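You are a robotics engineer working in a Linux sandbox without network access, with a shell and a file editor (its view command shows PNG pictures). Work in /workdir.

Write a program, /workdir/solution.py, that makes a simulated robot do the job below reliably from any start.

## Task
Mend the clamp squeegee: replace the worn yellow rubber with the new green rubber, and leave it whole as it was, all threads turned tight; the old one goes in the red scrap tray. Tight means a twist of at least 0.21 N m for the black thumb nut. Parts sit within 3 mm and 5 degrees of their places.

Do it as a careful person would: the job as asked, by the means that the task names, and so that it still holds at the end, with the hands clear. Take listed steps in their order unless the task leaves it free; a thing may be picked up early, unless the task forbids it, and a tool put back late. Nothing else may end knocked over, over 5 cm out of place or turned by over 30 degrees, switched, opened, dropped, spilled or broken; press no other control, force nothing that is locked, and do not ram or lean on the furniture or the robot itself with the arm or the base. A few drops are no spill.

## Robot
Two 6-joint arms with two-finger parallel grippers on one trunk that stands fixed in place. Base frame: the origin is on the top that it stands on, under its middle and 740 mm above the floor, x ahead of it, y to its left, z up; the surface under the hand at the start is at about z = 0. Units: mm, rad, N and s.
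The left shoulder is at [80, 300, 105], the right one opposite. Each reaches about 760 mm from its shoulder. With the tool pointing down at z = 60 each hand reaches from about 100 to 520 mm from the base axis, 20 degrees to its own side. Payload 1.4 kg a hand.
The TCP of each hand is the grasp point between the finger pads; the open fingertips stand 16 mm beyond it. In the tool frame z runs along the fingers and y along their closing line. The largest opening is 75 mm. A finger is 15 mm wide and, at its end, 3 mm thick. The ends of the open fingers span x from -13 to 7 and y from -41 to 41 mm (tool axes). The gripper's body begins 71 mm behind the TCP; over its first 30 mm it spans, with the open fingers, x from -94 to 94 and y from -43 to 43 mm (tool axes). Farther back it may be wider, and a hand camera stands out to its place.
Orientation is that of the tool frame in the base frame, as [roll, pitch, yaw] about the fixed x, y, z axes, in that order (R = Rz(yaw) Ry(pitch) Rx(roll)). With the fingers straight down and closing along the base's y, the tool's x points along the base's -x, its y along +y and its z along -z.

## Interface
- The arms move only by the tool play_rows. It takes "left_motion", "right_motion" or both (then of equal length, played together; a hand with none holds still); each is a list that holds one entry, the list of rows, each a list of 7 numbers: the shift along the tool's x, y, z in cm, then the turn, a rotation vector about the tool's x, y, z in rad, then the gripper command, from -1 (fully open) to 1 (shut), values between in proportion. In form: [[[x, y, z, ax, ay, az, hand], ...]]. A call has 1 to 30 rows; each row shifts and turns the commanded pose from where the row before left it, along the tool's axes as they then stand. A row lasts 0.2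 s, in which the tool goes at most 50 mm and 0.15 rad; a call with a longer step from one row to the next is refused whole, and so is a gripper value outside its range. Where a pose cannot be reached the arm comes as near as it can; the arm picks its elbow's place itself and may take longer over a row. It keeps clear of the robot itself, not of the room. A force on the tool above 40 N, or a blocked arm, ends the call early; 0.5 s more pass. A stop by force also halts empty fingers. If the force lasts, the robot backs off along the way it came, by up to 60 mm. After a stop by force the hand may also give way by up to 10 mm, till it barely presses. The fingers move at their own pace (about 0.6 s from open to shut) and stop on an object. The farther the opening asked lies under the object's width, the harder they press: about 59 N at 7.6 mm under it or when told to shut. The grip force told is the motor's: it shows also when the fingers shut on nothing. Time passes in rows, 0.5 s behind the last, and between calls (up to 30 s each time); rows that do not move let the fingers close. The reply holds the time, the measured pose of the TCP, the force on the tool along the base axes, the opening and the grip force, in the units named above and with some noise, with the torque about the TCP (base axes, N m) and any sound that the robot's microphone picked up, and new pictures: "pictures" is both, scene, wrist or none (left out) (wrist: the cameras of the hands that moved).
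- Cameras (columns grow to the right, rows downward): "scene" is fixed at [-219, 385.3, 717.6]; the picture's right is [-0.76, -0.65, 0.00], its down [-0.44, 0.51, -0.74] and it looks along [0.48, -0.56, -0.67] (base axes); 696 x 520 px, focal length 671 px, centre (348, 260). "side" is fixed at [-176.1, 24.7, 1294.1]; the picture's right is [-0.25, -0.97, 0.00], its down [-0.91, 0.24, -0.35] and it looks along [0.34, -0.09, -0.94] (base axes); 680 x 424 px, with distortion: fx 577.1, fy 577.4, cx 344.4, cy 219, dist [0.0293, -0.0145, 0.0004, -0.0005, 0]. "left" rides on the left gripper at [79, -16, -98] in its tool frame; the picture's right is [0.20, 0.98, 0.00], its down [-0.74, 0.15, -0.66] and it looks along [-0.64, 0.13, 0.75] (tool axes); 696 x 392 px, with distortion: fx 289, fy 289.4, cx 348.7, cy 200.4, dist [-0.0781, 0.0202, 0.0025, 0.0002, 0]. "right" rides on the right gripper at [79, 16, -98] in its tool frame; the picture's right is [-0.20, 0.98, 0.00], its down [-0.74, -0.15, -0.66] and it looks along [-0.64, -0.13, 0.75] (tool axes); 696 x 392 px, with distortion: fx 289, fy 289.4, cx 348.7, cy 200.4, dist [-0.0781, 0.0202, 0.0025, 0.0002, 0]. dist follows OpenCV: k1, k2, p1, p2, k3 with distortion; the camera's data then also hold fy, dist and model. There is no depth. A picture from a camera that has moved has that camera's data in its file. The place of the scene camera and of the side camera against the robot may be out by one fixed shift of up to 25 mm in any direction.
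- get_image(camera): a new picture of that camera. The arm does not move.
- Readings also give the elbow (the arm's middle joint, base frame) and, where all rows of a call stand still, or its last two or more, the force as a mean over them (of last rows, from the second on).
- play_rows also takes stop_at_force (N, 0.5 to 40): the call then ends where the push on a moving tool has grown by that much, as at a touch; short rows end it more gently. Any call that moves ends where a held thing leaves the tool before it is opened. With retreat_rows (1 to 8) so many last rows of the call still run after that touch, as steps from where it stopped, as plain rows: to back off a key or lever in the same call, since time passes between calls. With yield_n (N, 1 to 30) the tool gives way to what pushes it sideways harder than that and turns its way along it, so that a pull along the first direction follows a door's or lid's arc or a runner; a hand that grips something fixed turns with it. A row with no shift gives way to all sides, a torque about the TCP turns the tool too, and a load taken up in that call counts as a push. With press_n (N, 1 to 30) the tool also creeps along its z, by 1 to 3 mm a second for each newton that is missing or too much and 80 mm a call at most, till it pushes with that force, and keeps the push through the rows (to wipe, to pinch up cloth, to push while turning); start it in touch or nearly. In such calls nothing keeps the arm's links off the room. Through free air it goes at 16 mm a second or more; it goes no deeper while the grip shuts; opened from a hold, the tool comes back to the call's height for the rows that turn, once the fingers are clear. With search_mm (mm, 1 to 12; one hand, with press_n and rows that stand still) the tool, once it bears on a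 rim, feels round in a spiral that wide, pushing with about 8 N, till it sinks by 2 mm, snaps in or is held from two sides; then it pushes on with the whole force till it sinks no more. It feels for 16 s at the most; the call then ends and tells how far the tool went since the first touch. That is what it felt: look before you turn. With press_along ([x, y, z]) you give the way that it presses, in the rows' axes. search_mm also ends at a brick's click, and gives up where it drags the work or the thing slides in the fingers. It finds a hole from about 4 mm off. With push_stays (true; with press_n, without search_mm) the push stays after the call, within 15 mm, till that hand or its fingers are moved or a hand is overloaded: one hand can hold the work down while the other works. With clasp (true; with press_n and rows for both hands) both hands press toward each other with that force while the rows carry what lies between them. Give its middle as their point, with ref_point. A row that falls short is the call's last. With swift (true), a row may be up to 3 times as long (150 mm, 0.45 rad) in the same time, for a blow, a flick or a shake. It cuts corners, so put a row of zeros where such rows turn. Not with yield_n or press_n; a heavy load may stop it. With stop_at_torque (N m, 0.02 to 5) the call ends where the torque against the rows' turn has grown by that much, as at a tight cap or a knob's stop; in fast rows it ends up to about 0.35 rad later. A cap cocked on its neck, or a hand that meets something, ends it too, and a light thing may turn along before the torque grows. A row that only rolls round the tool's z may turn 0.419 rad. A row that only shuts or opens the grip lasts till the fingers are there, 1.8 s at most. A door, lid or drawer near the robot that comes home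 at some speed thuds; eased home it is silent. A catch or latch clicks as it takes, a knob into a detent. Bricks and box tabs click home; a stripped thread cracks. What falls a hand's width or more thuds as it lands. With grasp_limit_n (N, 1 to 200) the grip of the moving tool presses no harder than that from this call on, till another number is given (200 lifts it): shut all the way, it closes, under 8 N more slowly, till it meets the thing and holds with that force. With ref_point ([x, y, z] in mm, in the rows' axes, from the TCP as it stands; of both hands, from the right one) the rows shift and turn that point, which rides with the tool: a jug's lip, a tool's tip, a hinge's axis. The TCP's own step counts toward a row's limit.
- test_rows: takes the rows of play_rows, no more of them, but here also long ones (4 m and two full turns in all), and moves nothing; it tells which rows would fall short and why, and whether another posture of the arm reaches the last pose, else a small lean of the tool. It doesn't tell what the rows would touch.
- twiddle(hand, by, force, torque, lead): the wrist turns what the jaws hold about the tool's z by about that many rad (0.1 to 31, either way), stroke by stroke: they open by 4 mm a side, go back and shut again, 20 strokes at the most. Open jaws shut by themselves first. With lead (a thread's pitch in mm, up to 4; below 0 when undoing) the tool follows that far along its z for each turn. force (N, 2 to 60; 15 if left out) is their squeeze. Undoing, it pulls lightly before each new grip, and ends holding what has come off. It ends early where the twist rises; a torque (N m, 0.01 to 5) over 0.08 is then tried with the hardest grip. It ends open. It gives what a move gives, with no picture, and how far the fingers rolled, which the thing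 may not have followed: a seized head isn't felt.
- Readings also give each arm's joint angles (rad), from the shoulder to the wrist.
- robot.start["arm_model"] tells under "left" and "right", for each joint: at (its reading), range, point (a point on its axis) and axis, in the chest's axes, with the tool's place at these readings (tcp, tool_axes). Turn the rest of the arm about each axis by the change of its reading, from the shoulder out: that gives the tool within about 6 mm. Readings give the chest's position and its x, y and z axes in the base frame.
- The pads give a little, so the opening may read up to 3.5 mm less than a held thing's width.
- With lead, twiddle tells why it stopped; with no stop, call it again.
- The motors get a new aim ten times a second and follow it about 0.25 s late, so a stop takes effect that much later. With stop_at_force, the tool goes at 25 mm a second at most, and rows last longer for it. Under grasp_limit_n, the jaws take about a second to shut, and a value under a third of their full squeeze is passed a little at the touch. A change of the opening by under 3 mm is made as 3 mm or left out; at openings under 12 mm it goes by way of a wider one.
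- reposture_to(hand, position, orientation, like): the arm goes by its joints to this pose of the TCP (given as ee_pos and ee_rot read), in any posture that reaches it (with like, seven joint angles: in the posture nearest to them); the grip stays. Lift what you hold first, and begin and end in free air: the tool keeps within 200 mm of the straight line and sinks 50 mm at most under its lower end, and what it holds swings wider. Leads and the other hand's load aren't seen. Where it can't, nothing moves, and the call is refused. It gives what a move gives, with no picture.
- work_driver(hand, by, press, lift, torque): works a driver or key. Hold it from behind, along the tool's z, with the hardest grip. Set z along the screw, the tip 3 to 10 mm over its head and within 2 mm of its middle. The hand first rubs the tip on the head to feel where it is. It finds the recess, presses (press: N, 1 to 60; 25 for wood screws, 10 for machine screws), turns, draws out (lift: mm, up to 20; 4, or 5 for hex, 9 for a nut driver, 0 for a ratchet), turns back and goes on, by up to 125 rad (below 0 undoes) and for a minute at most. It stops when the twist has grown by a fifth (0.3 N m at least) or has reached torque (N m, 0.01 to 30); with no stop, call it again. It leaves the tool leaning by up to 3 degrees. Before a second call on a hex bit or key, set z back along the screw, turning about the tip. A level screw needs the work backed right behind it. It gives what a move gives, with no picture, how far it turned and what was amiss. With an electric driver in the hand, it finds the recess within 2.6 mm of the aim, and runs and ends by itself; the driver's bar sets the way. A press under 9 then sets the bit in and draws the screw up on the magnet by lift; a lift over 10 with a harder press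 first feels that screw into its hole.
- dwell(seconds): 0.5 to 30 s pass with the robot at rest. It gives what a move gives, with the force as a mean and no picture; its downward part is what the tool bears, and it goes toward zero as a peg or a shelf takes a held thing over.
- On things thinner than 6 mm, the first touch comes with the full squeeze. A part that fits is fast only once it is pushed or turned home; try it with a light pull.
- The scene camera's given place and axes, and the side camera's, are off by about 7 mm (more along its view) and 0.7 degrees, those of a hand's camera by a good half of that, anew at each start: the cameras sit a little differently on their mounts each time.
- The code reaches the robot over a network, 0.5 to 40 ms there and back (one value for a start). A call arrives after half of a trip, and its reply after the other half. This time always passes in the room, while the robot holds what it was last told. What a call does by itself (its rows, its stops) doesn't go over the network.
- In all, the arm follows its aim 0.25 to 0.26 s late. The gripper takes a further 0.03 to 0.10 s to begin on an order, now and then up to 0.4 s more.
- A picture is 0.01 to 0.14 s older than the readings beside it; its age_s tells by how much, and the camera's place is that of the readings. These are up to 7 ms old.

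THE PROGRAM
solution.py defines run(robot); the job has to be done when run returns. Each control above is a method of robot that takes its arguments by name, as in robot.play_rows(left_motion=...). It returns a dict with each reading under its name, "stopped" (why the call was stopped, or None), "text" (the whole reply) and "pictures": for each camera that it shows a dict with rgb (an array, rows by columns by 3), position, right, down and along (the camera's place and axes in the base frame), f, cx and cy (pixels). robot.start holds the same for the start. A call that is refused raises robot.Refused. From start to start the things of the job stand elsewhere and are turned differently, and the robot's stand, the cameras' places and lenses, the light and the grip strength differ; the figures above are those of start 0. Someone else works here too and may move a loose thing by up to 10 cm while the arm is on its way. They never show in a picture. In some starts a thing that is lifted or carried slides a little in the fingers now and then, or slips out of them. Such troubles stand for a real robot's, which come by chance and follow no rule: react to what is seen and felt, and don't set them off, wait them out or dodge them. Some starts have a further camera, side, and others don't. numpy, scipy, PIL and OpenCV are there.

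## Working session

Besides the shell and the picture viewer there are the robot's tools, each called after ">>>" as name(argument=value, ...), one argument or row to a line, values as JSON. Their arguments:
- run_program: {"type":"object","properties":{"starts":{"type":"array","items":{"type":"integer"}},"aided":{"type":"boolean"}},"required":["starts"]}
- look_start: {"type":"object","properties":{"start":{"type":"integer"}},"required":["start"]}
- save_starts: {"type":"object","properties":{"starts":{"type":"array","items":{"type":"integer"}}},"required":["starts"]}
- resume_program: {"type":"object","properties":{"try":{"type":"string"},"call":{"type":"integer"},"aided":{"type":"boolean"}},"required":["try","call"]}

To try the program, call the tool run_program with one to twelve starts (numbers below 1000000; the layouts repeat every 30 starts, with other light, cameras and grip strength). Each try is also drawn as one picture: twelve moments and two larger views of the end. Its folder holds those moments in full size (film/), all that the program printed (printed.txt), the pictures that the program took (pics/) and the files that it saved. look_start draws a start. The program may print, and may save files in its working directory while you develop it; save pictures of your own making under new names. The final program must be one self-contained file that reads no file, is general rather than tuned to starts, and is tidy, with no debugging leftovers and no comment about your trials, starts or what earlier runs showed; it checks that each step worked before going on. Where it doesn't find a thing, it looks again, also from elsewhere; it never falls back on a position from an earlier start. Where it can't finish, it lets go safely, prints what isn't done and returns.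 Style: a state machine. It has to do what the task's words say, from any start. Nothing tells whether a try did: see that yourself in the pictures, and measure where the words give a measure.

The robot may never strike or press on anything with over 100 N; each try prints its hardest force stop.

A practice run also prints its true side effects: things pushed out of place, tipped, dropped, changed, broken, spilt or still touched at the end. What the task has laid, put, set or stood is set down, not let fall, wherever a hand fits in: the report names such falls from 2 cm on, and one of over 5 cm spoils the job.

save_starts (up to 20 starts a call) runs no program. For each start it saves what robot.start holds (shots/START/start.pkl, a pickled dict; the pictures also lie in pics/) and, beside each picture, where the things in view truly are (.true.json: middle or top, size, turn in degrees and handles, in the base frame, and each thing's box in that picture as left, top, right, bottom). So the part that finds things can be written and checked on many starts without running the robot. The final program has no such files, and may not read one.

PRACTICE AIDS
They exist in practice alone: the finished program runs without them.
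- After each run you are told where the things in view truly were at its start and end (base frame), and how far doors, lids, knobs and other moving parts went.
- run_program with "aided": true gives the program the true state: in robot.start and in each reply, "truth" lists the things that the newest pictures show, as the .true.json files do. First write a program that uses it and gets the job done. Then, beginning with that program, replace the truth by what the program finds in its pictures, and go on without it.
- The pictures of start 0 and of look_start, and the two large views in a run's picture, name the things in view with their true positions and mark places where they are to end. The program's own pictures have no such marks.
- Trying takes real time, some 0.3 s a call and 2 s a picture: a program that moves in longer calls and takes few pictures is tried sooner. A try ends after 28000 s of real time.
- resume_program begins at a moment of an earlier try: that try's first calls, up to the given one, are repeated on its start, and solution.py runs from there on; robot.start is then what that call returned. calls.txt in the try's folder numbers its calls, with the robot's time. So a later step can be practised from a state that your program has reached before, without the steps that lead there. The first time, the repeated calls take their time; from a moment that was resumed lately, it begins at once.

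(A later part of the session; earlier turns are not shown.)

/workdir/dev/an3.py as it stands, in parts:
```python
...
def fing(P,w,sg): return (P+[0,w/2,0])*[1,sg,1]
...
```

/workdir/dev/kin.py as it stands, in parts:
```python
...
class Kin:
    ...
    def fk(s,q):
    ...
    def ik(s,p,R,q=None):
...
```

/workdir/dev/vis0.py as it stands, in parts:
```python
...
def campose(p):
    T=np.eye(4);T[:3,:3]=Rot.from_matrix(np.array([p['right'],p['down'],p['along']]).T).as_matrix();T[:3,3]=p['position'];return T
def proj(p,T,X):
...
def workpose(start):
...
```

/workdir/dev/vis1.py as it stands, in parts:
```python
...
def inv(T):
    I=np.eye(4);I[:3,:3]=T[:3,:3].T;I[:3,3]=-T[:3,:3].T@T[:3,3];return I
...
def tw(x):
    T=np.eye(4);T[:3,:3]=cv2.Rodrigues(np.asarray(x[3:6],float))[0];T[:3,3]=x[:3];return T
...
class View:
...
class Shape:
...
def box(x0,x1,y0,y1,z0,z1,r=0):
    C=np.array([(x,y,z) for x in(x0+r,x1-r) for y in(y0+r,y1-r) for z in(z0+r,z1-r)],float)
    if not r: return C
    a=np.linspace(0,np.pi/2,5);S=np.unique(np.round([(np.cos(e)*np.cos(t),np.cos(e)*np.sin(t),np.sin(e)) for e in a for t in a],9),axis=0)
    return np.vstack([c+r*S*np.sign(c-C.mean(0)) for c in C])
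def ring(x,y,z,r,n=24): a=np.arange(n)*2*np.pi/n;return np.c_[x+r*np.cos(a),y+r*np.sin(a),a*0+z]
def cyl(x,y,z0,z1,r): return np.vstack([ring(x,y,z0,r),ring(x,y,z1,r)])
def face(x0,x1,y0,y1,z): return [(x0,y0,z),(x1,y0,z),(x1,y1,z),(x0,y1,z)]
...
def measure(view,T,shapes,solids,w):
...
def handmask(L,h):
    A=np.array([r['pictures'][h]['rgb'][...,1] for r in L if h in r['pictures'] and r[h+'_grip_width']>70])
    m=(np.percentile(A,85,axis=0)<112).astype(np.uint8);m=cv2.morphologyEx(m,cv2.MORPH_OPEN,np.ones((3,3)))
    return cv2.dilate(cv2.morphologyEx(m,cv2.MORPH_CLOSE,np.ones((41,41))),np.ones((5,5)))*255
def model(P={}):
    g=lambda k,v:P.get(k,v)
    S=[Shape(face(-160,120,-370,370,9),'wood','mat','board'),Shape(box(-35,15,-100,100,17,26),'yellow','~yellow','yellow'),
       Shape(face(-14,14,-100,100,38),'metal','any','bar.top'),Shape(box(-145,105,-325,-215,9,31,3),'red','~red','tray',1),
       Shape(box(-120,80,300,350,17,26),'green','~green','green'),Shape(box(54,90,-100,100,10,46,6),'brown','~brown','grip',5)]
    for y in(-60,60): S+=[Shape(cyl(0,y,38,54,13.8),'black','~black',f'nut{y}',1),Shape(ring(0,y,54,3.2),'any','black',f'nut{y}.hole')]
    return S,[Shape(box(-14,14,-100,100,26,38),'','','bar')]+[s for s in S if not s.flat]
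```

View /workdir/tmp/m.png

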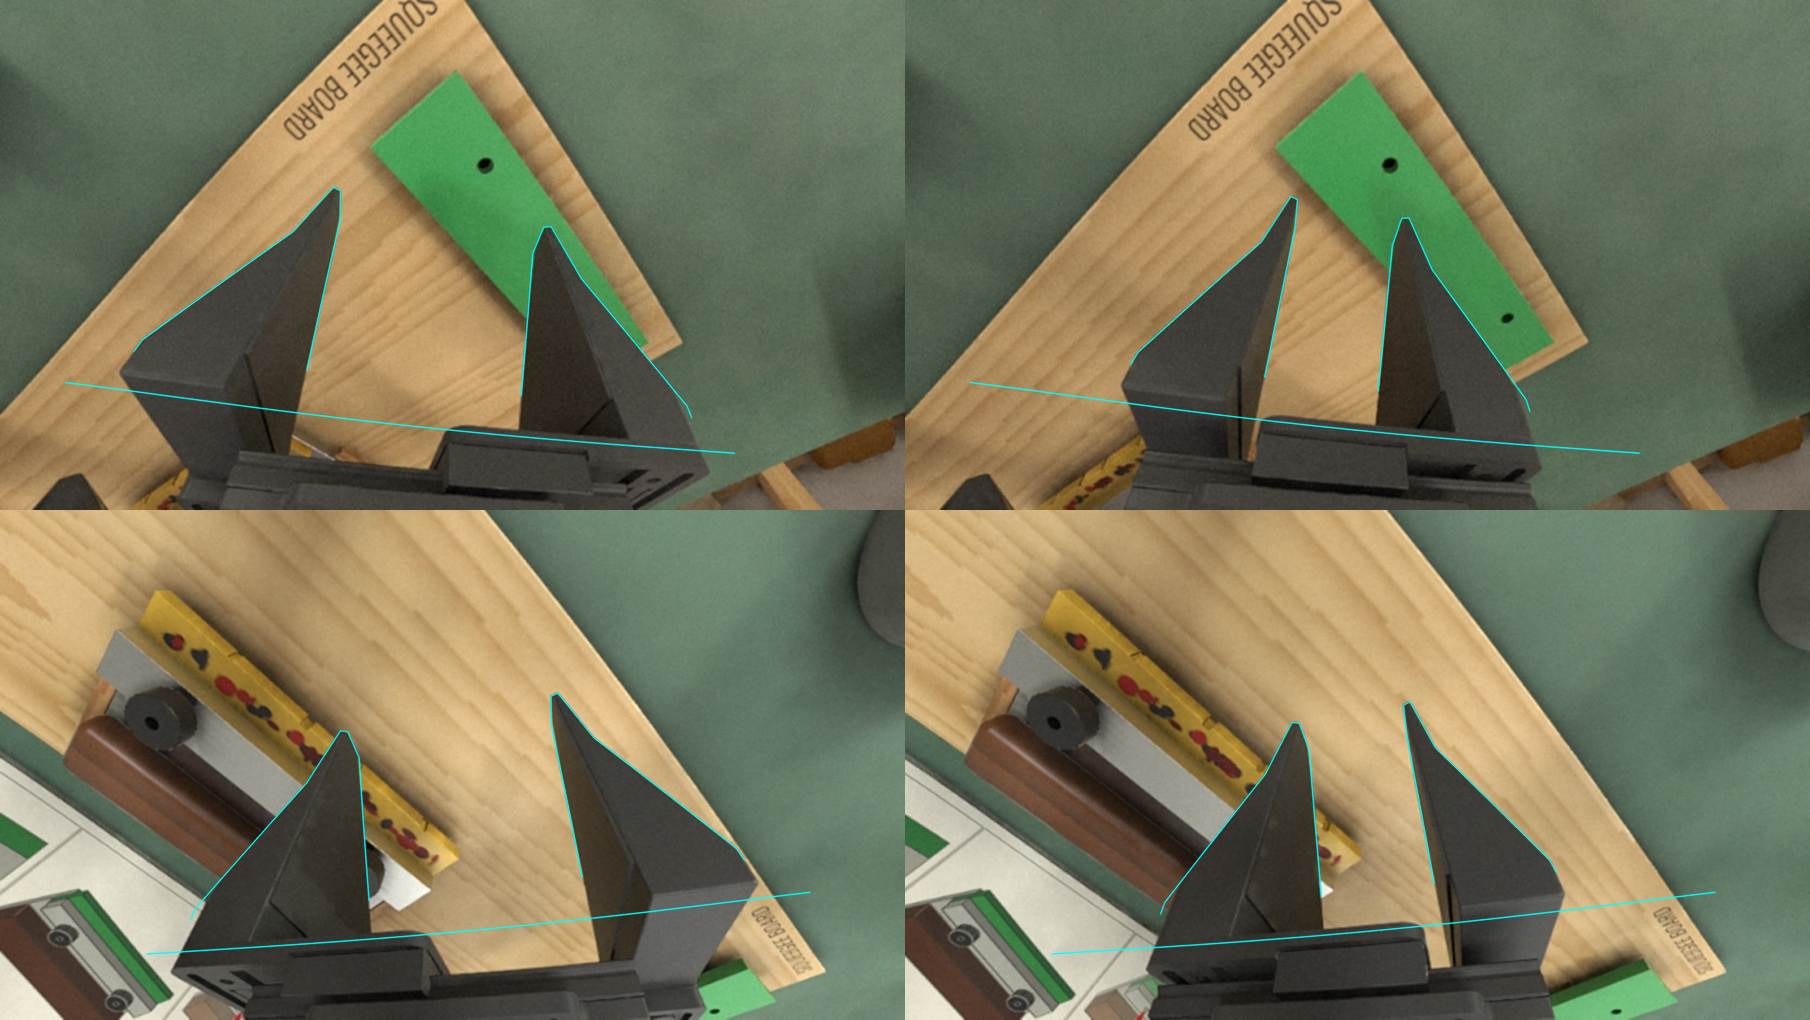

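```bash
cd /workdir/dev && cat > an4.py <<'E'
from vis1 import *
from kin import Kin
OUT=pickle.load(open('../tmp/poses.pkl','rb'));P,Mo,MN=pickle.load(open('../tmp/fing.pkl','rb'))
def T4(p,R): T=np.eye(4);T[:3,:3]=R;T[:3,3]=p;return T
U=np.array([1,1,1,57.3,57.3,57.3])
for s,D in OUT.items():
    st=pickle.load(open(f'../shots/{s}/start.pkl','rb'));k=Kin(st['arm_model']['right'],np.array([0,0,105.]));W=workpose(s)
    Mn=MN['right']@tw(Mo[s,'right'])
    for d in D:
        d['T']=T4(d['pos'],Rot.from_euler('xyz',d['rot']).as_matrix());d['qm']=k.ik(d['T'][:3,3],d['T'][:3,:3],d['q'])[0]
        d['lag']=(k.ik(*d['cmd'],d['q'])[0]-d['qm'])[k.live]
    lag=np.degrees([d['lag'] for d in D]);print('start',s,'lag pct',*np.percentile(lag[:23],[15,85],axis=0))
    def res(x):
        R=[]
        for d in D:
            q=d['qm'].copy();q[k.live]+=x[:6]-x[6:12]*np.tanh(d['lag']/.001);r=np.hypot(d['pos'][0]-60,d['pos'][1]+300)-280
            q[1]+=x[15]*r/100;q[3]+=x[16]*r/100
            C=inv(W@tw([x[12],x[13],x[14],0,0,0]))@T4(*k.fk(q)[:2])@tw(x[17:23])
            e=d['C']@inv(Mn);R.append(np.r_[e[:3,3]-C[:3,3],Rot.from_matrix(e[:3,:3]@C[:3,:3].T).as_rotvec()]*U)
        return np.array(R)
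    pr=np.r_[[.04]*6,[.005]*6,.3,.3,.3,.01,.01,.4,.4,.4,.002,.002,.002];x=np.zeros(23);w=np.ones((len(D),1))
    for it in range(4):
        x=least_squares(lambda x:np.r_[(w*res(x)/[.4,.4,.4,.12,.12,.12]).ravel(),x/pr],x,x_scale=pr,max_nfev=4).x
        w=1/(1+((res(x)/[.4,.4,.4,.12,.12,.12])**2).mean(1,keepdims=True)/4)
    print(' joints',np.degrees(x[:6]),'play',np.degrees(x[6:12]),'W',x[12:15],'flex',np.degrees(x[15:17]),'mount',x[17:]*U)
    R=res(x);print(' mad',1.48*np.median(abs(R),0))
    if s in(11,):
        for d,e,l in list(zip(D,R,lag))[12:]: print(d['i'],e,l)
E
python3 an4.py
```

```text
start 0 lag pct [-0.24 -0.59 -0.45 -0.28 -0.34 -0.46] [0.25 0.53 0.41 0.34 0.28 0.36]
 joints [ 0.26 -0.35  0.67 -0.68 -0.02 -2.05] play [ 0.17  0.02 -0.01  0.03  0.01  0.01] W [ 0.13 -0.34  0.03] flex [0.23 0.  ] mount [ 0.35 -0.04 -0.35 -0.08 -0.02 -0.  ]
 mad [0.25 0.19 0.3  0.1  0.04 0.1 ]
start 1 lag pct [-0.15 -0.47 -0.65 -0.43 -0.28 -0.23] [0.35 0.6  0.35 0.28 0.46 0.49]
 joints [ 1.54 -0.58  0.75 -1.07  2.33 -1.08] play [ 0.17  0.01  0.01 -0.    0.07  0.02] W [ 0.48 -0.57  0.01] flex [ 0.3  -0.08] mount [-0.06 -0.49 -0.41 -0.02  0.01  0.03]
 mad [0.23 0.48 0.21 0.1  0.08 0.07]
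start 2 lag pct [-0.14 -0.39 -0.72 -0.13 -0.33 -0.18] [0.32 0.59 0.22 0.28 0.29 0.54]
 joints [ 1.07 -0.04  0.27 -0.41  1.54 -1.8 ] play [ 0.16  0.02 -0.01 -0.01  0.06  0.02] W [ 0.13 -0.48  0.06] flex [ 0.25 -0.02] mount [ 0.2  -0.07 -0.35 -0.09  0.2  -0.  ]
 mad [0.28 0.38 0.29 0.11 0.08 0.08]
start 11 lag pct [ 1.41  2.02 -4.18  1.3  -0.53 -2.11] [ 1.88  3.67 -2.58  2.39  0.2  -0.99]
 joints [-1.5   3.38 -3.33  4.36 -0.53 -3.66] play [ 0.02 -0.05 -0.05 -0.07  0.04 -0.06] W [-0.55 -0.15 -0.08] flex [-0.31 -0.49] mount [ 0.42  0.72 -0.15 -0.13  0.16 -0.05]
 mad [0.66 1.23 0.54 0.09 0.18 0.17]
29 [-1.72  2.05 -1.24  0.15  0.05  0.4 ] [ 1.56  2.73 -3.84  2.   -0.45 -0.98]
30 [-1.46 -2.79 -1.62 -0.18  0.43  0.04] [ 1.87  3.04 -3.31  1.81 -0.51 -1.84]
31 [ 0.17 -1.32 -1.75  0.58 -0.43  0.23] [ 1.38  1.63 -2.17  0.92  0.55 -2.04]
32 [-1.23 -0.48 -2.42  0.24 -0.24  0.31] [ 1.41  1.96 -2.69  1.12 -0.74 -1.16]
33 [-0.45 -0.83 -0.34 -0.06  0.33  0.05] [ 1.86  3.67 -3.91  1.99 -0.02 -1.1 ]
34 [-0.03  0.46 -0.99  0.32 -0.4   0.16] [ 1.89  2.51 -3.28  1.44  0.13 -0.69]
35 [ 0.44 -1.25 -0.25  0.    0.24  0.02] [ 1.91  3.71 -4.75  2.56 -0.23 -2.05]
36 [-0.79  1.08 -2.25  0.35 -0.31  0.36] [ 1.43  2.6  -3.44  1.62 -0.43 -1.25]
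37 [-1.65  2.3  -1.68  0.17 -0.09  0.31] [ 1.7   3.67 -4.29  1.99 -0.5  -1.27]
38 [ 1.   -1.38 -1.25  0.43 -0.44 -0.18] [ 1.63  2.75 -2.49  1.49  0.28 -2.2 ]
39 [ 0.86  2.42  0.4   0.14 -0.55  0.24] [ 1.9   2.7  -3.92  1.93 -0.05 -0.86]
41 [ 0.28 -0.09 -0.16 -0.03  0.06  0.03] [ 2.29  2.18 -3.97  1.95  0.11 -1.02]
43 [-0.5   1.72  0.72 -0.04 -0.04  0.21] [ 1.84  4.26 -4.94  2.39  0.14 -1.48]
45 [-0.64  1.67 -0.11 -0.03  0.11  0.2 ] [ 1.57  2.75 -4.05  2.1   0.07 -1.63]
47 [ 0.29 -0.2   0.32 -0.08  0.01 -0.03] [ 2.    3.95 -4.48  2.36  0.16 -1.31]
49 [-0.15 -0.23  0.46 -0.02  0.1  -0.  ] [ 1.99  3.87 -3.73  1.88  0.07 -1.33]
51 [ 0.23  0.61  0.25  0.   -0.05  0.02] [ 2.1   3.75 -4.63  2.37  0.12 -1.27]
53 [-0.59  1.8   0.27 -0.02  0.02  0.28] [ 1.56  3.67 -4.51  2.46 -0.04 -1.24]
55 [ 0.09 -0.17  0.   -0.12  0.04 -0.09] [ 2.14  3.41 -4.    2.21  0.01 -1.57]
56 [ 0.05 -0.05  0.15  0.01  0.14 -0.1 ] [ 2.04  3.56 -4.26  2.33 -0.1  -1.68]
57 [ 0.18 -0.16  0.1  -0.04 -0.05 -0.09] [ 2.01  3.6  -4.33  2.24 -0.   -1.7 ]
58 [ 0.16  0.3   0.28 -0.05 -0.04  0.  ] [ 2.02  3.79 -4.64  2.36 -0.   -1.69]
59 [ 0.15  0.27  0.3  -0.05 -0.03  0.  ] [ 1.97  3.93 -4.86  2.44 -0.   -1.75]
60 [ 0.15  0.24  0.24 -0.05 -0.05  0.  ] [ 2.02  3.79 -4.64  2.36 -0.   -1.69]
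61 [-0.01  0.07  0.28  0.01  0.12 -0.12] [ 2.    3.72 -4.52  2.43 -0.1  -1.6 ]
62 [-0.    0.06  0.24  0.02  0.11 -0.11] [ 2.06  3.57 -4.3   2.36 -0.1  -1.54]
63 [ 0.08 -0.07  0.12  0.02  0.12 -0.09] [ 2.09  3.4  -4.02  2.25 -0.1  -1.51]
```

```bash
cd /workdir/dev && cat > dimfit.py <<'E'
from vis1 import *
def rays(v,U):
    n=cv2.undistortPointsIter(np.array(U,float).reshape(-1,1,2),v.K,v.D,None,None,(3,30,1e-9)).reshape(-1,2);return np.c_[n,np.ones(len(n))]
def dimfit(VS,fn,p,inner,outer,O,wins=(8,4,3,2),name='x',pr=.02):
    p=np.array(p,float);p0=p.copy()
    for w in wins:
        sh=Shape(fn(p),inner,outer,name);NN=[];EE=[];ZZ=[]
        for v,C in VS:
            try: X,U,N,q,_=measure(v,inv(C),[sh],O,w)
            except ValueError: continue
            if not len(X): continue
            a=rays(v,U);n=np.cross(a,rays(v,U+np.c_[-N[:,1],N[:,0]]));n/=np.linalg.norm(n,axis=1)[:,None];n*=np.sign((n*(rays(v,U+N)-a)).sum(1))[:,None]
            NN.append(n@C[:3,:3].T);EE.append(NN[-1]@C[:3,3]);ZZ.append(289/np.linalg.norm(X-C[:3,3],axis=1))
            NN[-1]=np.c_[NN[-1],X]
        NN=np.vstack(NN);X=NN[:,3:];NN=NN[:,:3];EE=np.concatenate(EE);ZZ=np.concatenate(ZZ)
        sup=lambda p:(NN@np.array(fn(p),float).T).max(1)
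        c=(NN*X).sum(1)-sup(p)
        r=least_squares(lambda p:np.r_[(sup(p)+c-EE)*ZZ,(p-p0)*pr],p,loss='cauchy',f_scale=w/8);p=r.x
    print(name,p,len(EE),'med',np.median(abs(r.fun)),'inl',(abs(r.fun)<.7).mean());return p
E
python3 - <<'E'
from dimfit import *
OUT=pickle.load(open('../tmp/poses.pkl','rb'));VS=[]
for s in (0,1,11):
    L=pickle.load(open(f'../runs/003_start{s}/log.pkl','rb'));hm=handmask(L,'right')
    VS+=[(View(L[d['i']]['pictures']['right'],hm),d['C']) for d in OUT[s][:23] if d['med']<.25]
S,O=model();O=[o for o in O if o.name!='grip']
dimfit(VS,lambda p:box(p[0],p[1],p[2],p[3],p[4],p[5],p[6]),[54,90,-100,100,15,42,6],'brown','~brown',O,name='grip')
dimfit(VS,lambda p:box(p[0],p[1],p[2],p[3],17,p[4],p[5]),[54,90,-100,100,42,6],'brown','wood|mat',O,name='grip')
dimfit(VS,lambda p:box(*p),[-35,15,-100,100,17,26],'yellow','wood',O,name='yellow')
dimfit(VS,lambda p:face(*p),[-14,14,-100,100,38],'metal','any',O,name='bar',wins=(3,2))
dimfit(VS,lambda p:face(*p),[-160,120,-370,370,9],'wood','mat',O,name='board',wins=(3,2))
for y in(-60,60):
    dimfit(VS,lambda p:cyl(*p),[0,y,38,54,13.8],'black','~black',O,name=f'nut{y}',wins=(3,2))
    dimfit(VS,lambda p:ring(*p),[0,y,54,3.2],'any','black',O,name=f'nut{y}',wins=(3,2))
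E
```

```text
grip [ 48.77  90.   -99.77  99.78  18.37  38.56   7.26] 4620 med 0.17840787247042217 inl 0.9306245947698293
grip [ 49.03  89.78 -99.58  99.55  38.64   6.94] 2692 med 0.17326674643293805 inl 0.9166048925129726
yellow [-35.05  13.79 -99.92  99.76  17.36  26.1 ] 2865 med 0.08398521294290276 inl 0.9285963079066527
bar [ -14.02   14.22 -100.03  100.22   37.68] 4895 med 0.17496511632295936 inl 0.9171428571428571
board [-159.95  119.91 -868.43  369.28    8.97] 6494 med 0.03719558122709961 inl 0.9998461301738729
nut-60 [  0.16 -60.01  53.38  52.03  13.69] 1540 med 0.13829438306882033 inl 0.9436893203883495
nut-60 [  0.08 -60.01  54.12   3.19] 761 med 0.1221043003815066 inl 0.9869281045751634
nut60 [ 0.01 60.01 53.78 50.3  13.61] 409 med 0.15485320936371105 inl 0.9685990338164251
nut60 [-0.01 60.17 54.15  2.94] 493 med 0.13930925376589873 inl 1.0
```

```bash
mkdir -p /workdir/dev/src && cd /workdir/dev/src && cat > a_geom.py <<'E'
"""Mend the clamp squeegee: swap its worn yellow rubber for the new green one.

All places are kept in the board's frame: the origin lies on the table top, under the middle
between the two studs; x points to the handle's grip, y along the studs, z up (mm, rad).
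The hand cameras tie the arms to that frame by fitting the parts' outlines to their pictures.
"""
import cv2
import numpy as np
from scipy import ndimage
from scipy.spatial import ConvexHull
from scipy.spatial.transform import Rotation

DEG = np.pi / 180


# ---------------------------------------------------------------- rigid transforms

def rigid(position, rotation):
    pose = np.eye(4)
    pose[:3, :3], pose[:3, 3] = rotation, position
    return pose


def from_twist(twist):
    return rigid(twist[:3], cv2.Rodrigues(np.array(twist[3:], float))[0])


def to_twist(pose):
    return np.r_[pose[:3, 3], Rotation.from_matrix(pose[:3, :3]).as_rotvec()]


def at(x=0.0, y=0.0, z=0.0, yaw=0.0):
    return from_twist([x, y, z, 0, 0, yaw])


def inv(pose):
    return rigid(-pose[:3, :3].T @ pose[:3, 3], pose[:3, :3].T)


def apply(pose, points):
    return np.asarray(points) @ pose[:3, :3].T + pose[:3, 3]


def yaw_of(pose):
    return np.arctan2(pose[1, 0] - pose[0, 1], pose[0, 0] + pose[1, 1])


def tilt_of(pose):
    return np.arccos(np.clip(abs(pose[2, 2]), 0, 1))


def wrap(angle, period=2 * np.pi):
    return (angle + period / 2) % period - period / 2


def norm(vectors):
    return np.linalg.norm(vectors, axis=-1)


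DOWN = np.diag([-1.0, 1.0, -1.0, 1.0])   # the tool pointing down, its camera looking along +x


E
cat > b_vision.py <<'E'
# ---------------------------------------------------------------- pictures

def ramp(value, zero, one):
    return np.clip((value - zero) / (one - zero), 0, 1)


def looks_like(rgb, material, level):
    """How well colours match a material (0 to 1); 'a|b' is either, '~a' is anything else."""
    if material[0] == '~':
        return 1 - looks_like(rgb, material[1:], level)
    if '|' in material:
        return np.max([looks_like(rgb, name, level) for name in material.split('|')], axis=0)
    green = rgb[..., 1] + 4
    r, b, light = np.log((rgb[..., 0] + 4) / green), np.log((rgb[..., 2] + 4) / green), green / level
    ruddy = r + 0.45 * b
    if material == 'wood':
        return (ramp(r, .02, .08) * ramp(ruddy, .14, .07) * ramp(b, -.12, -.2)
                * ramp(b, -.8, -.62) * ramp(light, .35, .55))
    if material == 'mat':
        return ramp(r, .02, -.06) * ramp(r, -.45, -.3)
    if material == 'green':
        return ramp(r, -.18, -.3) * ramp(r + b, -.42, -.56)
    if material == 'red':
        return ramp(r, .5, .7) * ramp(b, -.6, -.45)
    if material == 'yellow':
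        return ramp(b, -.48, -.62) * ramp(r, .42, .32) * ramp(r, 0, .1) * ramp(light, .35, .5)
    if material == 'brown':
        return ramp(ruddy, .04, .1) * ramp(r, .7, .55) * ramp(light, .85, .65)
    if material == 'black':
        return ramp(light, .62, .42) * ramp(ruddy, .12, .06) * ramp(r, -.2, -.1)
    if material == 'metal':
        return ramp(b, -.24, -.12) * ramp(abs(r - .02), .16, .09) * ramp(light, .3, .45)
    return np.ones_like(green)


class View:
    """One picture with its lens; `hidden` marks the pixels that the fingers cover."""

    def __init__(self, picture):
        self.rgb = picture['rgb'].astype(np.float32)
        self.size = np.array(self.rgb.shape[1::-1])
        self.focal = np.array([picture['f'], picture.get('fy', picture['f'])])
        self.centre = np.array([picture['cx'], picture['cy']])
        self.dist = picture.get('dist', np.zeros(5))
        axes = np.array([picture['right'], picture['down'], picture['along']]).T
        self.told_pose = rigid(picture['position'], Rotation.from_matrix(axes).as_matrix())
        self.hidden = np.zeros(self.rgb.shape[:2], np.uint8)
        self.level = 160.0

    def project(self, points):
        """Pixels of points given in the camera's axes."""
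        xy = np.clip(points[..., :2] / np.maximum(points[..., 2:], 1e-3), -2, 2)
        x, y = xy[..., 0], xy[..., 1]
        k1, k2, p1, p2, k3 = self.dist
        r2 = x * x + y * y
        radial = 1 + r2 * (k1 + r2 * (k2 + r2 * k3))
        bent = [x * radial + 2 * p1 * x * y + p2 * (r2 + 2 * x * x),
                y * radial + 2 * p2 * x * y + p1 * (r2 + 2 * y * y)]
        return np.stack(bent, axis=-1) * self.focal + self.centre

    def colours(self, pixels):
        return cv2.remap(self.rgb, pixels.astype(np.float32), None, cv2.INTER_LINEAR,
                         borderMode=cv2.BORDER_REPLICATE)

    def sees(self, pixels):
        return cv2.remap(self.hidden, pixels.astype(np.float32), None, cv2.INTER_NEAREST,
                         borderMode=cv2.BORDER_CONSTANT, borderValue=255) == 0

    def find_edges(self, pixels, normals, inner, outer, window):
        """Offset along each normal to the best edge from `inner` to `outer`, and its quality."""
        steps = np.arange(-window - 3, window + 3.01, 0.5)
        line = pixels[:, None] + steps[None, :, None] * normals[:, None]
        across = (normals[:, ::-1] * [-1, 1])[:, None]
        profile = sum(self.colours(line + shift * across) for shift in (-1.2, 0, 1.2)) / 3
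        seen = self.sees(line)
        smooth = ndimage.uniform_filter1d(profile, 3, axis=1)
        inside, outside = smooth[:, 2:-10], smooth[:, 10:-2]
        change = (outside - inside) / (norm(outside - inside)[..., None] + 1e-6)
        slope = 2 * ndimage.gaussian_filter1d(profile, 1.4, axis=1, order=1)
        before, here, after = [(slope[:, 6 + k:len(steps) - 6 + k] * change).sum(2) for k in (-1, 0, 1)]
        quality = (looks_like(inside, inner, self.level) * looks_like(outside, outer, self.level)
                   * ramp(here, 1.5, 6) * (here >= before) * (here > after)
                   * (seen[:, 2:-10] & seen[:, 6:-6] & seen[:, 10:-2]))
        offsets = steps[6:-6]
        merit = quality * np.sqrt(np.maximum(here, 0)) * (1 - 0.4 * (offsets / window) ** 2)
        best = np.arange(len(pixels)), np.argmax(merit, axis=1)
        fine = 0.25 * (after - before)[best] / np.maximum((2 * here - before - after)[best], 1e-6)
        return offsets[best[1]] + np.clip(fine, -0.25, 0.25), quality[best]


class Shape:
    """A convex solid or flat face whose outline shows as an edge from `inner` to `outer`."""

    def __init__(self, vertices, inner=None, outer='any', noise=0.5):
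        self.vertices = np.array(vertices, float)
        self.inner, self.outer, self.noise = inner, outer, noise
        self.middle = self.vertices.mean(axis=0)
        self.solid = np.ptp(self.vertices[:, 2]) > 1e-6
        if not self.solid:
            order = np.arange(len(self.vertices))
            self.edges = np.c_[order, np.roll(order, -1)]
            return
        hull = ConvexHull(self.vertices)
        self.planes = hull.equations
        self.walls = np.unique(self.planes.round(6), axis=0)
        creases = [(np.delete(corners, k), (face, other))
                   for face, corners in enumerate(hull.simplices)
                   for k, other in enumerate(hull.neighbors[face])
                   if other > face and abs(self.planes[face] - self.planes[other]).max() > 1e-6]
        self.edges, self.faces = map(np.array, zip(*creases))

    def outline(self, view, pose):
        """Points on the outline as seen with `pose` in the camera, their pixels and normals."""
        edges = self.edges
        if self.solid:
            facing = self.planes @ inv(pose)[:, 3] > 0
            edges = edges[facing[self.faces[:, 0]] != facing[self.faces[:, 1]]]
        first, last = self.vertices[edges[:, 0]], self.vertices[edges[:, 1]]
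        counts = np.ceil(norm(last - first) / 0.7).astype(int)
        edge = np.repeat(np.arange(len(edges)), counts)
        rank = np.arange(len(edge)) - (np.cumsum(counts) - counts)[edge] + 0.5
        step = (last - first)[edge] / counts[edge, None]
        points = first[edge] + rank[:, None] * step
        pixels = view.project(apply(pose, points))
        along = view.project(apply(pose, points + step)) - pixels
        in_picture = (apply(pose, points)[:, 2] > 20) & ((pixels > 3) & (pixels < view.size - 4)).all(1)
        length = norm(along) * in_picture
        spacing = np.clip(length.sum() / 24, 1, 4)
        keep = np.diff(np.cumsum(length) // spacing, prepend=0) > 0
        points, pixels = points[keep], pixels[keep]
        normals = along[keep, ::-1] * [-1, 1] / length[keep, None]
        outward = pixels - view.project(apply(pose, points + 0.01 * (self.middle - points)))
        return points, pixels, normals * np.sign((normals * outward).sum(1))[:, None]

    def covers(self, eye, points, margin):
        """Which of the points this solid, grown by `margin`, hides from the eye."""
        height = self.walls[:, :3] @ eye + self.walls[:, 3] - margin
        rate = (points - eye) @ self.walls[:, :3].T
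        cut = -height / np.where(abs(rate) < 1e-9, 1e-9, rate)
        enter, leave = np.where(rate < 0, cut, 0).max(1), np.where(rate >= 0, cut, 9).min(1)
        return (enter < leave) & (enter < 1)


def box(x0, x1, y0, y1, z0, z1, radius=0.0):
    corners = np.array([(x, y, z) for x in (x0 + radius, x1 - radius)
                        for y in (y0 + radius, y1 - radius) for z in (z0 + radius, z1 - radius)])
    if not radius:
        return corners
    angles = np.linspace(0, np.pi / 2, 5)
    octant = np.unique(np.round([(np.cos(e) * np.cos(a), np.cos(e) * np.sin(a), np.sin(e))
                                 for e in angles for a in angles], 9), axis=0)
    return np.vstack([c + radius * octant * np.sign(c - corners.mean(0)) for c in corners])


def rectangle(x0, x1, y0, y1, z):
    return [(x0, y0, z), (x1, y0, z), (x1, y1, z), (x0, y1, z)]


def circle(x, y, z, radius):
    angles = np.arange(24) * np.pi / 12
    return np.c_[x + radius * np.cos(angles), y + radius * np.sin(angles), np.full(24, z)]


def cylinder(x, y, z0, z1, radius):
    return np.vstack([circle(x, y, z0, radius), circle(x, y, z1, radius)])


E
cat > c_things.py <<'E'
# ---------------------------------------------------------------- the things of the job

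BOARD_TOP, PLATE_TOP, RUBBER_TOP, BAR_TOP, STUD_TOP, TRAY_FLOOR = 9.0, 17.0, 26.0, 38.0, 46.0, 13.0
STUDS = (-60.0, 60.0)


def spread(xy, z, tilt, yaw):
    """Covariance of a pose from its deviations in mm and degrees."""
    return np.diag(np.square([xy, xy, z, tilt * DEG, tilt * DEG, yaw * DEG])) + 1e-12 * np.eye(6)


class Thing:
    """A rigid thing; a part's origin is on its underside, in the middle between its holes."""

    def __init__(self, name, shapes, pose, doubt):
        self.name, self.shapes, self.pose, self.doubt = name, shapes, pose, doubt
        self.holder = None   # while an arm holds it, `pose` is given in that arm's tool frame
        self.match = 0.0     # the share of its outline that the last picture bore out
        self.shown = 0       # how many points of its outline that picture could show


def make_things():
    def rubber(colour):
        return [Shape(box(-35, 15, -100, 100, 0, 9), colour, '~' + colour)] + [
            Shape(circle(0, y, 9, 3.5), 'any', colour) for y in STUDS]

    def nut():
        return [Shape(cylinder(0, 0, 0, 16, 13.7), 'black', '~black', 1.0),
                Shape(circle(0, 0, 16, 3.15), 'any', 'black')]

    things = [
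        Thing('board', [Shape(rectangle(-160, 120, -370, 370, BOARD_TOP), 'wood', 'mat', 0.4)], at(),
              spread(0, 0, 0, 0)),
        Thing('handle', [Shape(box(49, 90, -99.8, 99.8, 18, 38.5, 7), 'brown', '~brown', 0.7),
                         Shape(box(-15, 90, -100, 100, BOARD_TOP, PLATE_TOP))], at(), spread(0.3, 0, 0, 0.2)),
        Thing('tray', [Shape(box(-55, 55, -125, 125, 0, 22, 3), 'red', '~red', 1.5)],
              at(-20, -270, BOARD_TOP, -np.pi / 2), spread(3, 1, 0, 1)),
        Thing('old', rubber('yellow'), at(z=PLATE_TOP), spread(0.3, 0, 0, 0.2)),
        Thing('new', rubber('green'), at(-20, 335, PLATE_TOP, np.pi / 2), spread(3, 0, 0, 1)),
        Thing('bar', [Shape(box(-14, 14, -100, 100, 0, 12)), Shape(rectangle(-14, 14, -100, 100, 11.8), 'metal')]
              + [Shape(circle(0, y, 12, 3.5), 'any', 'metal') for y in STUDS], at(z=RUBBER_TOP), spread(0.3, 0, 0, 0.2)),
        Thing('nut0', nut(), at(0, STUDS[0], BAR_TOP), spread(0.3, 0, 0, 0)),
        Thing('nut1', nut(), at(0, STUDS[1], BAR_TOP), spread(0.3, 0, 0, 0))]
    return {thing.name: thing for thing in things}


E
cat > d_arm.py <<'E'
# ---------------------------------------------------------------- the arms

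class Chain:
    """The joints of one arm, as the robot describes them."""

    def __init__(self, model, chest):
        self.used = [i for i, axis in enumerate(model['axis']) if norm(axis) > 0.5]
        self.home = np.array(model['at'])[self.used]
        self.low, self.high = np.array(model['range'])[self.used].T + [[0.03], [-0.03]]
        self.points = apply(chest, np.array(model['point'])[self.used])
        axes = np.array(model['axis'])[self.used] @ chest[:3, :3].T
        self.axes = axes / norm(axes)[:, None]
        tool_axes = Rotation.from_matrix(np.array(model['tool_axes']).T).as_matrix()
        self.tool = chest @ rigid(model['tcp'], tool_axes)

    def forward(self, joints, with_jacobian=False):
        pose, axes, points = np.eye(4), [], []
        for axis, point, turn in zip(self.axes, self.points, joints - self.home):
            axes.append(pose[:3, :3] @ axis)
            points.append(apply(pose, point))
            rotation = cv2.Rodrigues(axis * turn)[0]
            pose = pose @ rigid(point - rotation @ point, rotation)
        pose = pose @ self.tool
        if with_jacobian:
            return pose, np.c_[np.cross(axes, pose[:3, 3] - np.array(points)), axes].T
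        return pose

    def inverse(self, goal, joints):
        """Joints for a pose; at a joint's limit the tool leans rather than miss the place."""
        weight = np.array([1, 1, 1, 40, 40, 40])
        for _ in range(40):
            pose, jacobian = self.forward(joints, True)
            turn = Rotation.from_matrix(goal[:3, :3] @ pose[:3, :3].T).as_rotvec()
            error = np.r_[goal[:3, 3] - pose[:3, 3], turn] * weight
            free = np.ones(6, bool)
            for _ in range(2):
                part = jacobian * weight[:, None] * free
                step = np.linalg.solve(part.T @ part + 4 * np.eye(6), part.T @ error)
                free = ~(((joints <= self.low) & (step < 0)) | ((joints >= self.high) & (step > 0)))
            joints = np.clip(joints + step / max(1, abs(step).max() / 0.25), self.low, self.high)
            if abs(step).max() < 2e-5:
                break
        return joints


# The outline of the finger on the tool's +y side, y counted from its pad.
FINGER = np.array([[-43.1, 1.66, -27.35], [-7.1, -0.19, 13.56], [4.59, 0.32, 15.41],
                   [5.75, 2.74, 14.96], [5.95, 7.5, -12.71], [6.12, 25.0, -55.0]])
FINGER_ROOT = np.array([[7.0, 27.0, -58.0], [7.0, 28.0, -75.0], [-60.0, 0.0, -75.0]])
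FINGER_TIP = 15.8
FULL_OPENING = 75.0


class Arm:
    """One arm: where its tool truly is on the board, and how to bring it somewhere else.

    `errors` holds the six joints' offsets from their readings, then the board's x, y, z and yaw
    in the base frame. `lag` is how far each joint's command is ahead of the joint by friction.
    """
    ERROR_START = np.r_[np.full(6, 2.5 * DEG), 20, 20, 1.5, 2 * DEG]
    ERROR_DRIFT = np.r_[np.array([0.2, 0.1, 0.1, 0.12, 0.15, 0.1]) * DEG, 0.1, 0.1, 0.1, 0]

    def __init__(self, robot, side):
        self.robot, self.side = robot, side
        start = robot.start
        self.chain = Chain(start['arm_model'][side], rigid(start['chest position'], np.array(start['chest axes']).T))
        self.errors, self.doubt = np.zeros(10), np.diag(self.ERROR_START ** 2)
        self.friction = np.array([0.25, 0.55, 0.47, 0.3, 0.32, 0.38]) * DEG
        self.lag = np.zeros(6)
        self.opening = FULL_OPENING
        self.note(start)
        self.command = self.joints.copy()
        self.mount = inv(self.chain.forward(self.joints)) @ View(start['pictures'][side]).told_pose

    def note(self, reply):
        """Take in the readings of a reply."""
        def reading(name):
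            return np.array(reply[f'{self.side}_{name}'])
        pose = rigid(reading('ee_pos'), Rotation.from_euler('xyz', reading('ee_rot')).as_matrix())
        self.joints = self.chain.inverse(pose, reading('joint angles')[self.chain.used])
        self.width, self.force = float(reading('grip_width')), reading('ft_force')
        self.reply = reply
        return reply

    def tool(self, errors=None):
        errors = self.errors if errors is None else errors
        return inv(at(*errors[6:])) @ self.chain.forward(self.joints + errors[:6])

    def joints_for(self, pose, near):
        offsets = self.errors[:6]
        chain = self.chain
        low, high = chain.low, chain.high
        chain.low, chain.high = low + offsets, high + offsets
        joints = chain.inverse(at(*self.errors[6:]) @ pose, near + offsets) - offsets
        chain.low, chain.high = low, high
        return joints

    def finger(self, side, points=FINGER):
        return (points + [0, self.width / 2, 0]) * [1, side, 1]

    def view(self):
        """The hand camera's picture, with the fingers masked."""
        if self.side not in self.reply['pictures']:
            self.reply = dict(self.reply, pictures=self.robot.get_image(camera=self.side)['pictures'])
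        view = View(self.reply['pictures'][self.side])
        body = np.array([[7, -70, -68], [7, 0, -68], [7, 70, -68], [7, 70, -95], [7, -70, -95]])
        for outline in [self.finger(side, np.vstack([FINGER, FINGER_ROOT])) for side in (-1, 1)] + [body]:
            corners = view.project(apply(inv(self.mount), outline)).round().astype(np.int32)
            cv2.fillPoly(view.hidden, [corners], 255)
        view.hidden = cv2.dilate(view.hidden, np.ones((5, 5), np.uint8))
        return view

    def calibrate_mount(self):
        """Find how the camera sits on the hand from the outline of the fingers."""
        view = self.view()
        view.hidden[:] = 0
        counts = [20, 5, 2, 10, 20]
        piece = np.repeat(np.arange(5), counts)
        share = np.concatenate([np.arange(1, n + 1) / (n + 1) for n in counts])[:, None]
        points, ahead = [np.vstack([self.finger(side, FINGER[piece] + part * np.diff(FINGER, axis=0)[piece])
                                    for side in (-1, 1)]) for part in (share, share + 0.01)]
        sides = np.repeat([-1, 1], len(piece))[:, None]
        scale = np.array([3, 3, 3, 0.003, 0.003, 0.003])
        told = inv(self.chain.forward(self.joints)) @ view.told_pose

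        def pixels(shift, which=points):
            return view.project(apply(inv(told @ from_twist(shift * scale)), which))

        shift = np.zeros(6)
        for window in (28, 16, 8, 4, 3):
            along = pixels(shift, ahead) - pixels(shift)
            normals = along[:, ::-1] * [1, -1] * sides / norm(along)[:, None]
            offsets, quality = view.find_edges(pixels(shift), normals, 'black', '~black', window)
            found = pixels(shift) + offsets[:, None] * normals
            for _ in range(4):
                misses = ((pixels(shift) - found) * normals).sum(1)
                slopes = np.array([((pixels(shift + 1e-3 * unit) - pixels(shift)) * normals).sum(1) * 1e3
                                   for unit in np.eye(6)])
                weighted = slopes * 2 * (quality > 0.3) / (1 + (4 * misses / window) ** 2) ** 2
                shift = shift - np.linalg.solve(weighted @ slopes.T + np.eye(6), weighted @ misses + shift)
        self.mount = told @ from_twist(shift * scale)
        return np.mean((quality > 0.3) & (abs(misses) < 0.8))

    def play(self, commands, opening=None, rest=1, look=False, **options):
        """Send the joints through `commands`; returns why the robot stopped early, if it did."""
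        self.opening = self.opening if opening is None else opening
        grip = float(np.clip(1 - 2 * self.opening / FULL_OPENING, -1, 1))
        poses = [self.chain.forward(joints) for joints in [self.command, *commands]]
        steps = [to_twist(inv(a) @ b) for a, b in zip(poses, poses[1:])] + [np.zeros(6)] * rest
        rows = [[*(step * [.1, .1, .1, 1, 1, 1]).tolist(), grip] for step in steps]
        self.command = commands[-1] if len(commands) else self.command
        for first in range(0, len(rows), 30):
            pictures = 'wrist' if look and first + 30 >= len(rows) else 'none'
            motion = {f'{self.side}_motion': [rows[first:first + 30]]}
            if self.note(self.robot.play_rows(**motion, pictures=pictures, **options))['stopped']:
                break
        return self.reply['stopped']

    def path(self, goals, step, turn=0.13):
        """Joints along straight lines through the goals, a row apart."""
        pose, joints, path = self.tool(), self.joints, []
        for goal in goals:
            twist = to_twist(inv(pose) @ goal)
            count = int(max(1, np.ceil(norm(twist[:3]) / step), np.ceil(norm(twist[3:]) / turn)))
            for k in range(1, count + 1):
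                joints = self.joints_for(pose @ from_twist(twist * k / count), joints)
                path.append(joints)
            pose = goal
        return path

    def lead(self, path):
        """Commands that keep ahead of the path by what friction holds each joint back."""
        commands = []
        for before, joints in zip([self.joints, *path], path):
            self.lag = np.clip(self.lag + 6 * (joints - before), -self.friction, self.friction)
            commands.append(joints + self.lag)
        return commands

    def resync(self):
        self.command = self.joints + self.lag

    def move(self, *goals, step=25.0, settle=False, **options):
        """Go through the goals. To settle, each joint comes to the last one from a fixed side."""
        path = self.path(goals, step, 0.11)
        if settle:
            end = path[-1]
            sinking = self.joints_for(at(z=-2) @ goals[-1], end) - end
            run_up = np.array([0.5, 0.35, 0.35, 0.35, 0.45, 0.35]) * DEG * np.r_[1, np.sign(sinking[1:4]), 1, 1]
            path[-1:] = [end - share * run_up for share in (1, 1, 0.66, 0.33, 0)]
        stopped = self.play(self.lead(path), **options)
        self.resync()
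        return stopped


E
cat > e_scene.py <<'E'
# ---------------------------------------------------------------- what the cameras tell

class Scene:
    """The things and where they are; each picture corrects them and the arm that took it."""

    def __init__(self):
        self.things = make_things()

    def pose(self, thing):
        return thing.holder.tool() @ thing.pose if thing.holder else thing.pose

    def edges(self, view, things, poses, window):
        """For each thing: visible outline points, the edges found for them, normals and weights."""
        result = []
        for thing, pose in zip(things, poses):
            parts = [(np.zeros((0, 3)), np.zeros((0, 2)), np.zeros((0, 2)), np.zeros(0))]
            for shape in thing.shapes:
                if not shape.inner:
                    continue
                points, pixels, normals = shape.outline(view, pose)
                if not len(points):
                    continue
                shown = view.sees(pixels[None])[0]
                for other, other_pose in zip(things, poses):
                    back = inv(other_pose)
                    for cover in other.shapes:
                        if cover.solid and cover is not shape:
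                            shown &= ~cover.covers(back[:3, 3], apply(back @ pose, points),
                                                   -0.4 if other is thing else 0.6)
                if shown.any():
                    points, pixels, normals = points[shown], pixels[shown], normals[shown]
                    offsets, quality = view.find_edges(pixels, normals, shape.inner, shape.outer, window)
                    weights = quality * (quality > 0.2) / shape.noise ** 2
                    parts.append((points, pixels + offsets[:, None] * normals, normals, weights))
            result.append([np.concatenate(column) for column in zip(*parts)])
        return result

    def fit(self, arm, view, windows=(8, 4, 2.5)):
        """Correct the arm's errors and the things' poses by the outlines in a hand picture."""
        things = [thing for thing in self.things.values() if thing.holder in (None, arm)]
        blocks = [slice(10 + 6 * k, 16 + 6 * k) for k in range(len(things))]
        size = 10 + 6 * len(things)
        root = np.zeros((size, size))
        root[:10, :10] = np.linalg.cholesky(arm.doubt + np.diag(arm.ERROR_DRIFT ** 2))
        for thing, block in zip(things, blocks):
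            root[block, block] = np.linalg.cholesky(thing.doubt)

        def place(change):
            camera = arm.tool(arm.errors + change[:10]) @ arm.mount
            return camera, [inv(arm.mount if thing.holder else camera) @ thing.pose @ from_twist(change[block])
                            for thing, block in zip(things, blocks)]

        def linearise(change, found):
            camera, poses = place(change)
            motion = np.array([to_twist(inv(camera) @ arm.tool(arm.errors + change[:10] + 1e-5 * unit) @ arm.mount)
                               for unit in np.eye(10)]).T * 1e5
            misses, slopes = [], []
            for thing, block, pose, (points, pixels, normals, _) in zip(things, blocks, poses, found):
                seen = apply(pose, points)
                miss = ((view.project(seen) - pixels) * normals).sum(1)
                pull = np.array([((view.project(seen + 1e-3 * unit) - pixels) * normals).sum(1) - miss
                                 for unit in np.eye(3)]).T * 1e3
                own = pull @ pose[:3, :3]
                slope = np.zeros((len(points), size))
                slope[:, block] = np.c_[own, np.cross(points, own)]
                if not thing.holder:
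                    slope[:, :10] = -np.c_[pull, np.cross(seen, pull)] @ motion
                misses.append(miss)
                slopes.append(slope)
            return misses, np.vstack(slopes) @ root

        state = np.zeros(size)
        for window in windows:
            found = self.edges(view, things, place(root @ state)[1], window)
            trust = 0.15 * np.concatenate([part[3] for part in found])
            for tolerance in (window / 2, window / 4, window / 5):
                misses, slopes = linearise(root @ state, found)
                miss = np.concatenate(misses)
                weighted = slopes.T * trust / (1 + (miss / max(tolerance, 0.7)) ** 2) ** 2
                information = weighted @ slopes + np.eye(size)
                state = state - np.linalg.solve(information, weighted @ miss + state)
        change, doubt = root @ state, root @ np.linalg.solve(information, root.T)
        misses = linearise(change, found)[0]
        arm.errors, arm.doubt = arm.errors + change[:10], doubt[:10, :10]
        for thing, block, miss, part in zip(things, blocks, misses, found):
            thing.pose, thing.doubt = thing.pose @ from_twist(change[block]), doubt[block, block]
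            thing.shown = len(miss)
            thing.match = np.sum((abs(miss) < 1.2) & (part[3] > 0)) / max(thing.shown, 1)
        return things, found, misses


E
cat > ../dbg.py <<'E'

# ---- development hooks
import pickle, os, time, copy
np.set_printoptions(precision=2, suppress=True, linewidth=220)
U6 = np.array([1, 1, 1, 1 / DEG, 1 / DEG, 1 / DEG])
FITS = []
def ps(T, tool=False):
    T = T @ DOWN if tool else T
    e = Rotation.from_matrix(T[:3, :3]).as_euler('zyx', degrees=True)
    return '(%.1f %.1f %.1f | %.1f %.1f %.1f)' % (*T[:3, 3], e[2], e[1], e[0])
def overlay(scene, arm, view, res, s=1.5):
    im = cv2.resize(np.clip(view.rgb, 0, 255).astype(np.uint8), None, fx=s, fy=s, interpolation=cv2.INTER_CUBIC)
    for th, f, m in zip(*res):
        for u, n, w, e in zip(f[1], f[2], f[3], m):
            p = u + n * e
            cv2.circle(im, tuple(np.int32((p + .5) * s)), 0 if w == 0 else 1, (0, 255, 255) if w == 0 else (0, 0, 255) if abs(e) < 1.2 else (255, 0, 255), -1)
    return im
def snap(scene, arm, view, res, tag=''):
    n = len(FITS)
    FITS.append(dict(side=arm.side, pic=arm.reply['pictures'][arm.side], hidden=np.packbits(view.hidden > 0), tool=arm.tool(), mount=arm.mount, width=arm.width, tag=tag,
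                     joints=arm.joints, errors=arm.errors, things={k: (scene.pose(t), bool(t.holder), t.match, t.shown) for k, t in scene.things.items()}))
    os.makedirs('fit', exist_ok=True)
    cv2.imwrite(f'fit/{n:03d}.jpg', overlay(scene, arm, view, res)[..., ::-1], [1, 92])
    return n
E
cat > ../exp3.py <<'E'
def setup(robot):
    T={t['name']:t for t in robot.start['truth'] if 'centre' in t}
    c=T['clamp bar']['centre']; yaw=(T['clamp bar']['yaw']+90)*DEG
    sc=Scene(); R=Arm(robot,'right'); R.errors[6:]=[c[0],c[1],0,yaw]
    def look(arm=R,w=(8,4,2.5),tag=''):
        v=arm.view(); res=sc.fit(arm,v,w); n=snap(sc,arm,v,res,tag)
        print(n,tag,arm.reply['time_s'],ps(arm.tool(),1),arm.force,arm.width,' '.join(f'{t.name}:{t.match:.2f}' for t in res[0] if t.shown>10))
    R.move(at(-45,0,125,30*DEG)@DOWN,look=True)
    print('mount',R.calibrate_mount()); look(w=(40,30,20,12,8,4,2.5))
    return sc,R,look
def truth(r,*names): print('   truth',[(t['name'][:9],t['centre'],t['yaw'],t['tilt']) for t in r.get('truth',[]) if 'centre' in t and any(n in t['name'] for n in names)])
def extra(r): print('   ',{k:v for k,v in r.items() if k not in('pictures','text','truth') and not k.startswith(('left_','chest','right_elbow','right_joint'))}); print('   TEXT',[l for l in r['text'].split('\n') if ': ' not in l[:25]])
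def run(robot):
    sc,R,look=setup(robot)
    R.move(at(-20,-60,95,70*DEG)@DOWN,look=True); look(w=(16,8,4,2.5))
    for dx,dy in ((0,0),(0,0),(0,0),(0,0),(1,0),(1,0),(1,-1),(0,0)):
        R.move(at(dx,-60+dy,80,0)@DOWN,look=True,settle=True,opening=50); look(tag=f'{dx} {dy}')
    R.move(at(0,-60,57,0)@DOWN,look=True,step=6); look(tag='down')
    R.move(at(0,-60,57,0)@DOWN,look=True,settle=True); look(tag='down')
    for k in range(4):
        r=R.note(robot.twiddle(hand='right',by=-7 if k==0 else -25,force=20,torque=1.0,lead=-1.0)); extra(r)
        r=robot.get_image(camera='right'); truth(r,'nut','bar'); print(list(r))
        sc.things['nut0'].doubt=spread(1,3,1,0); look(tag='tw'); print(ps(sc.things['nut0'].pose))
        if R.width<30: break
    pickle.dump(FITS,open('fits.pkl','wb'))
E
cd .. && cat src/[a-e]_*.py dbg.py exp3.py > ../solution.py
```

```text
(no output)
```

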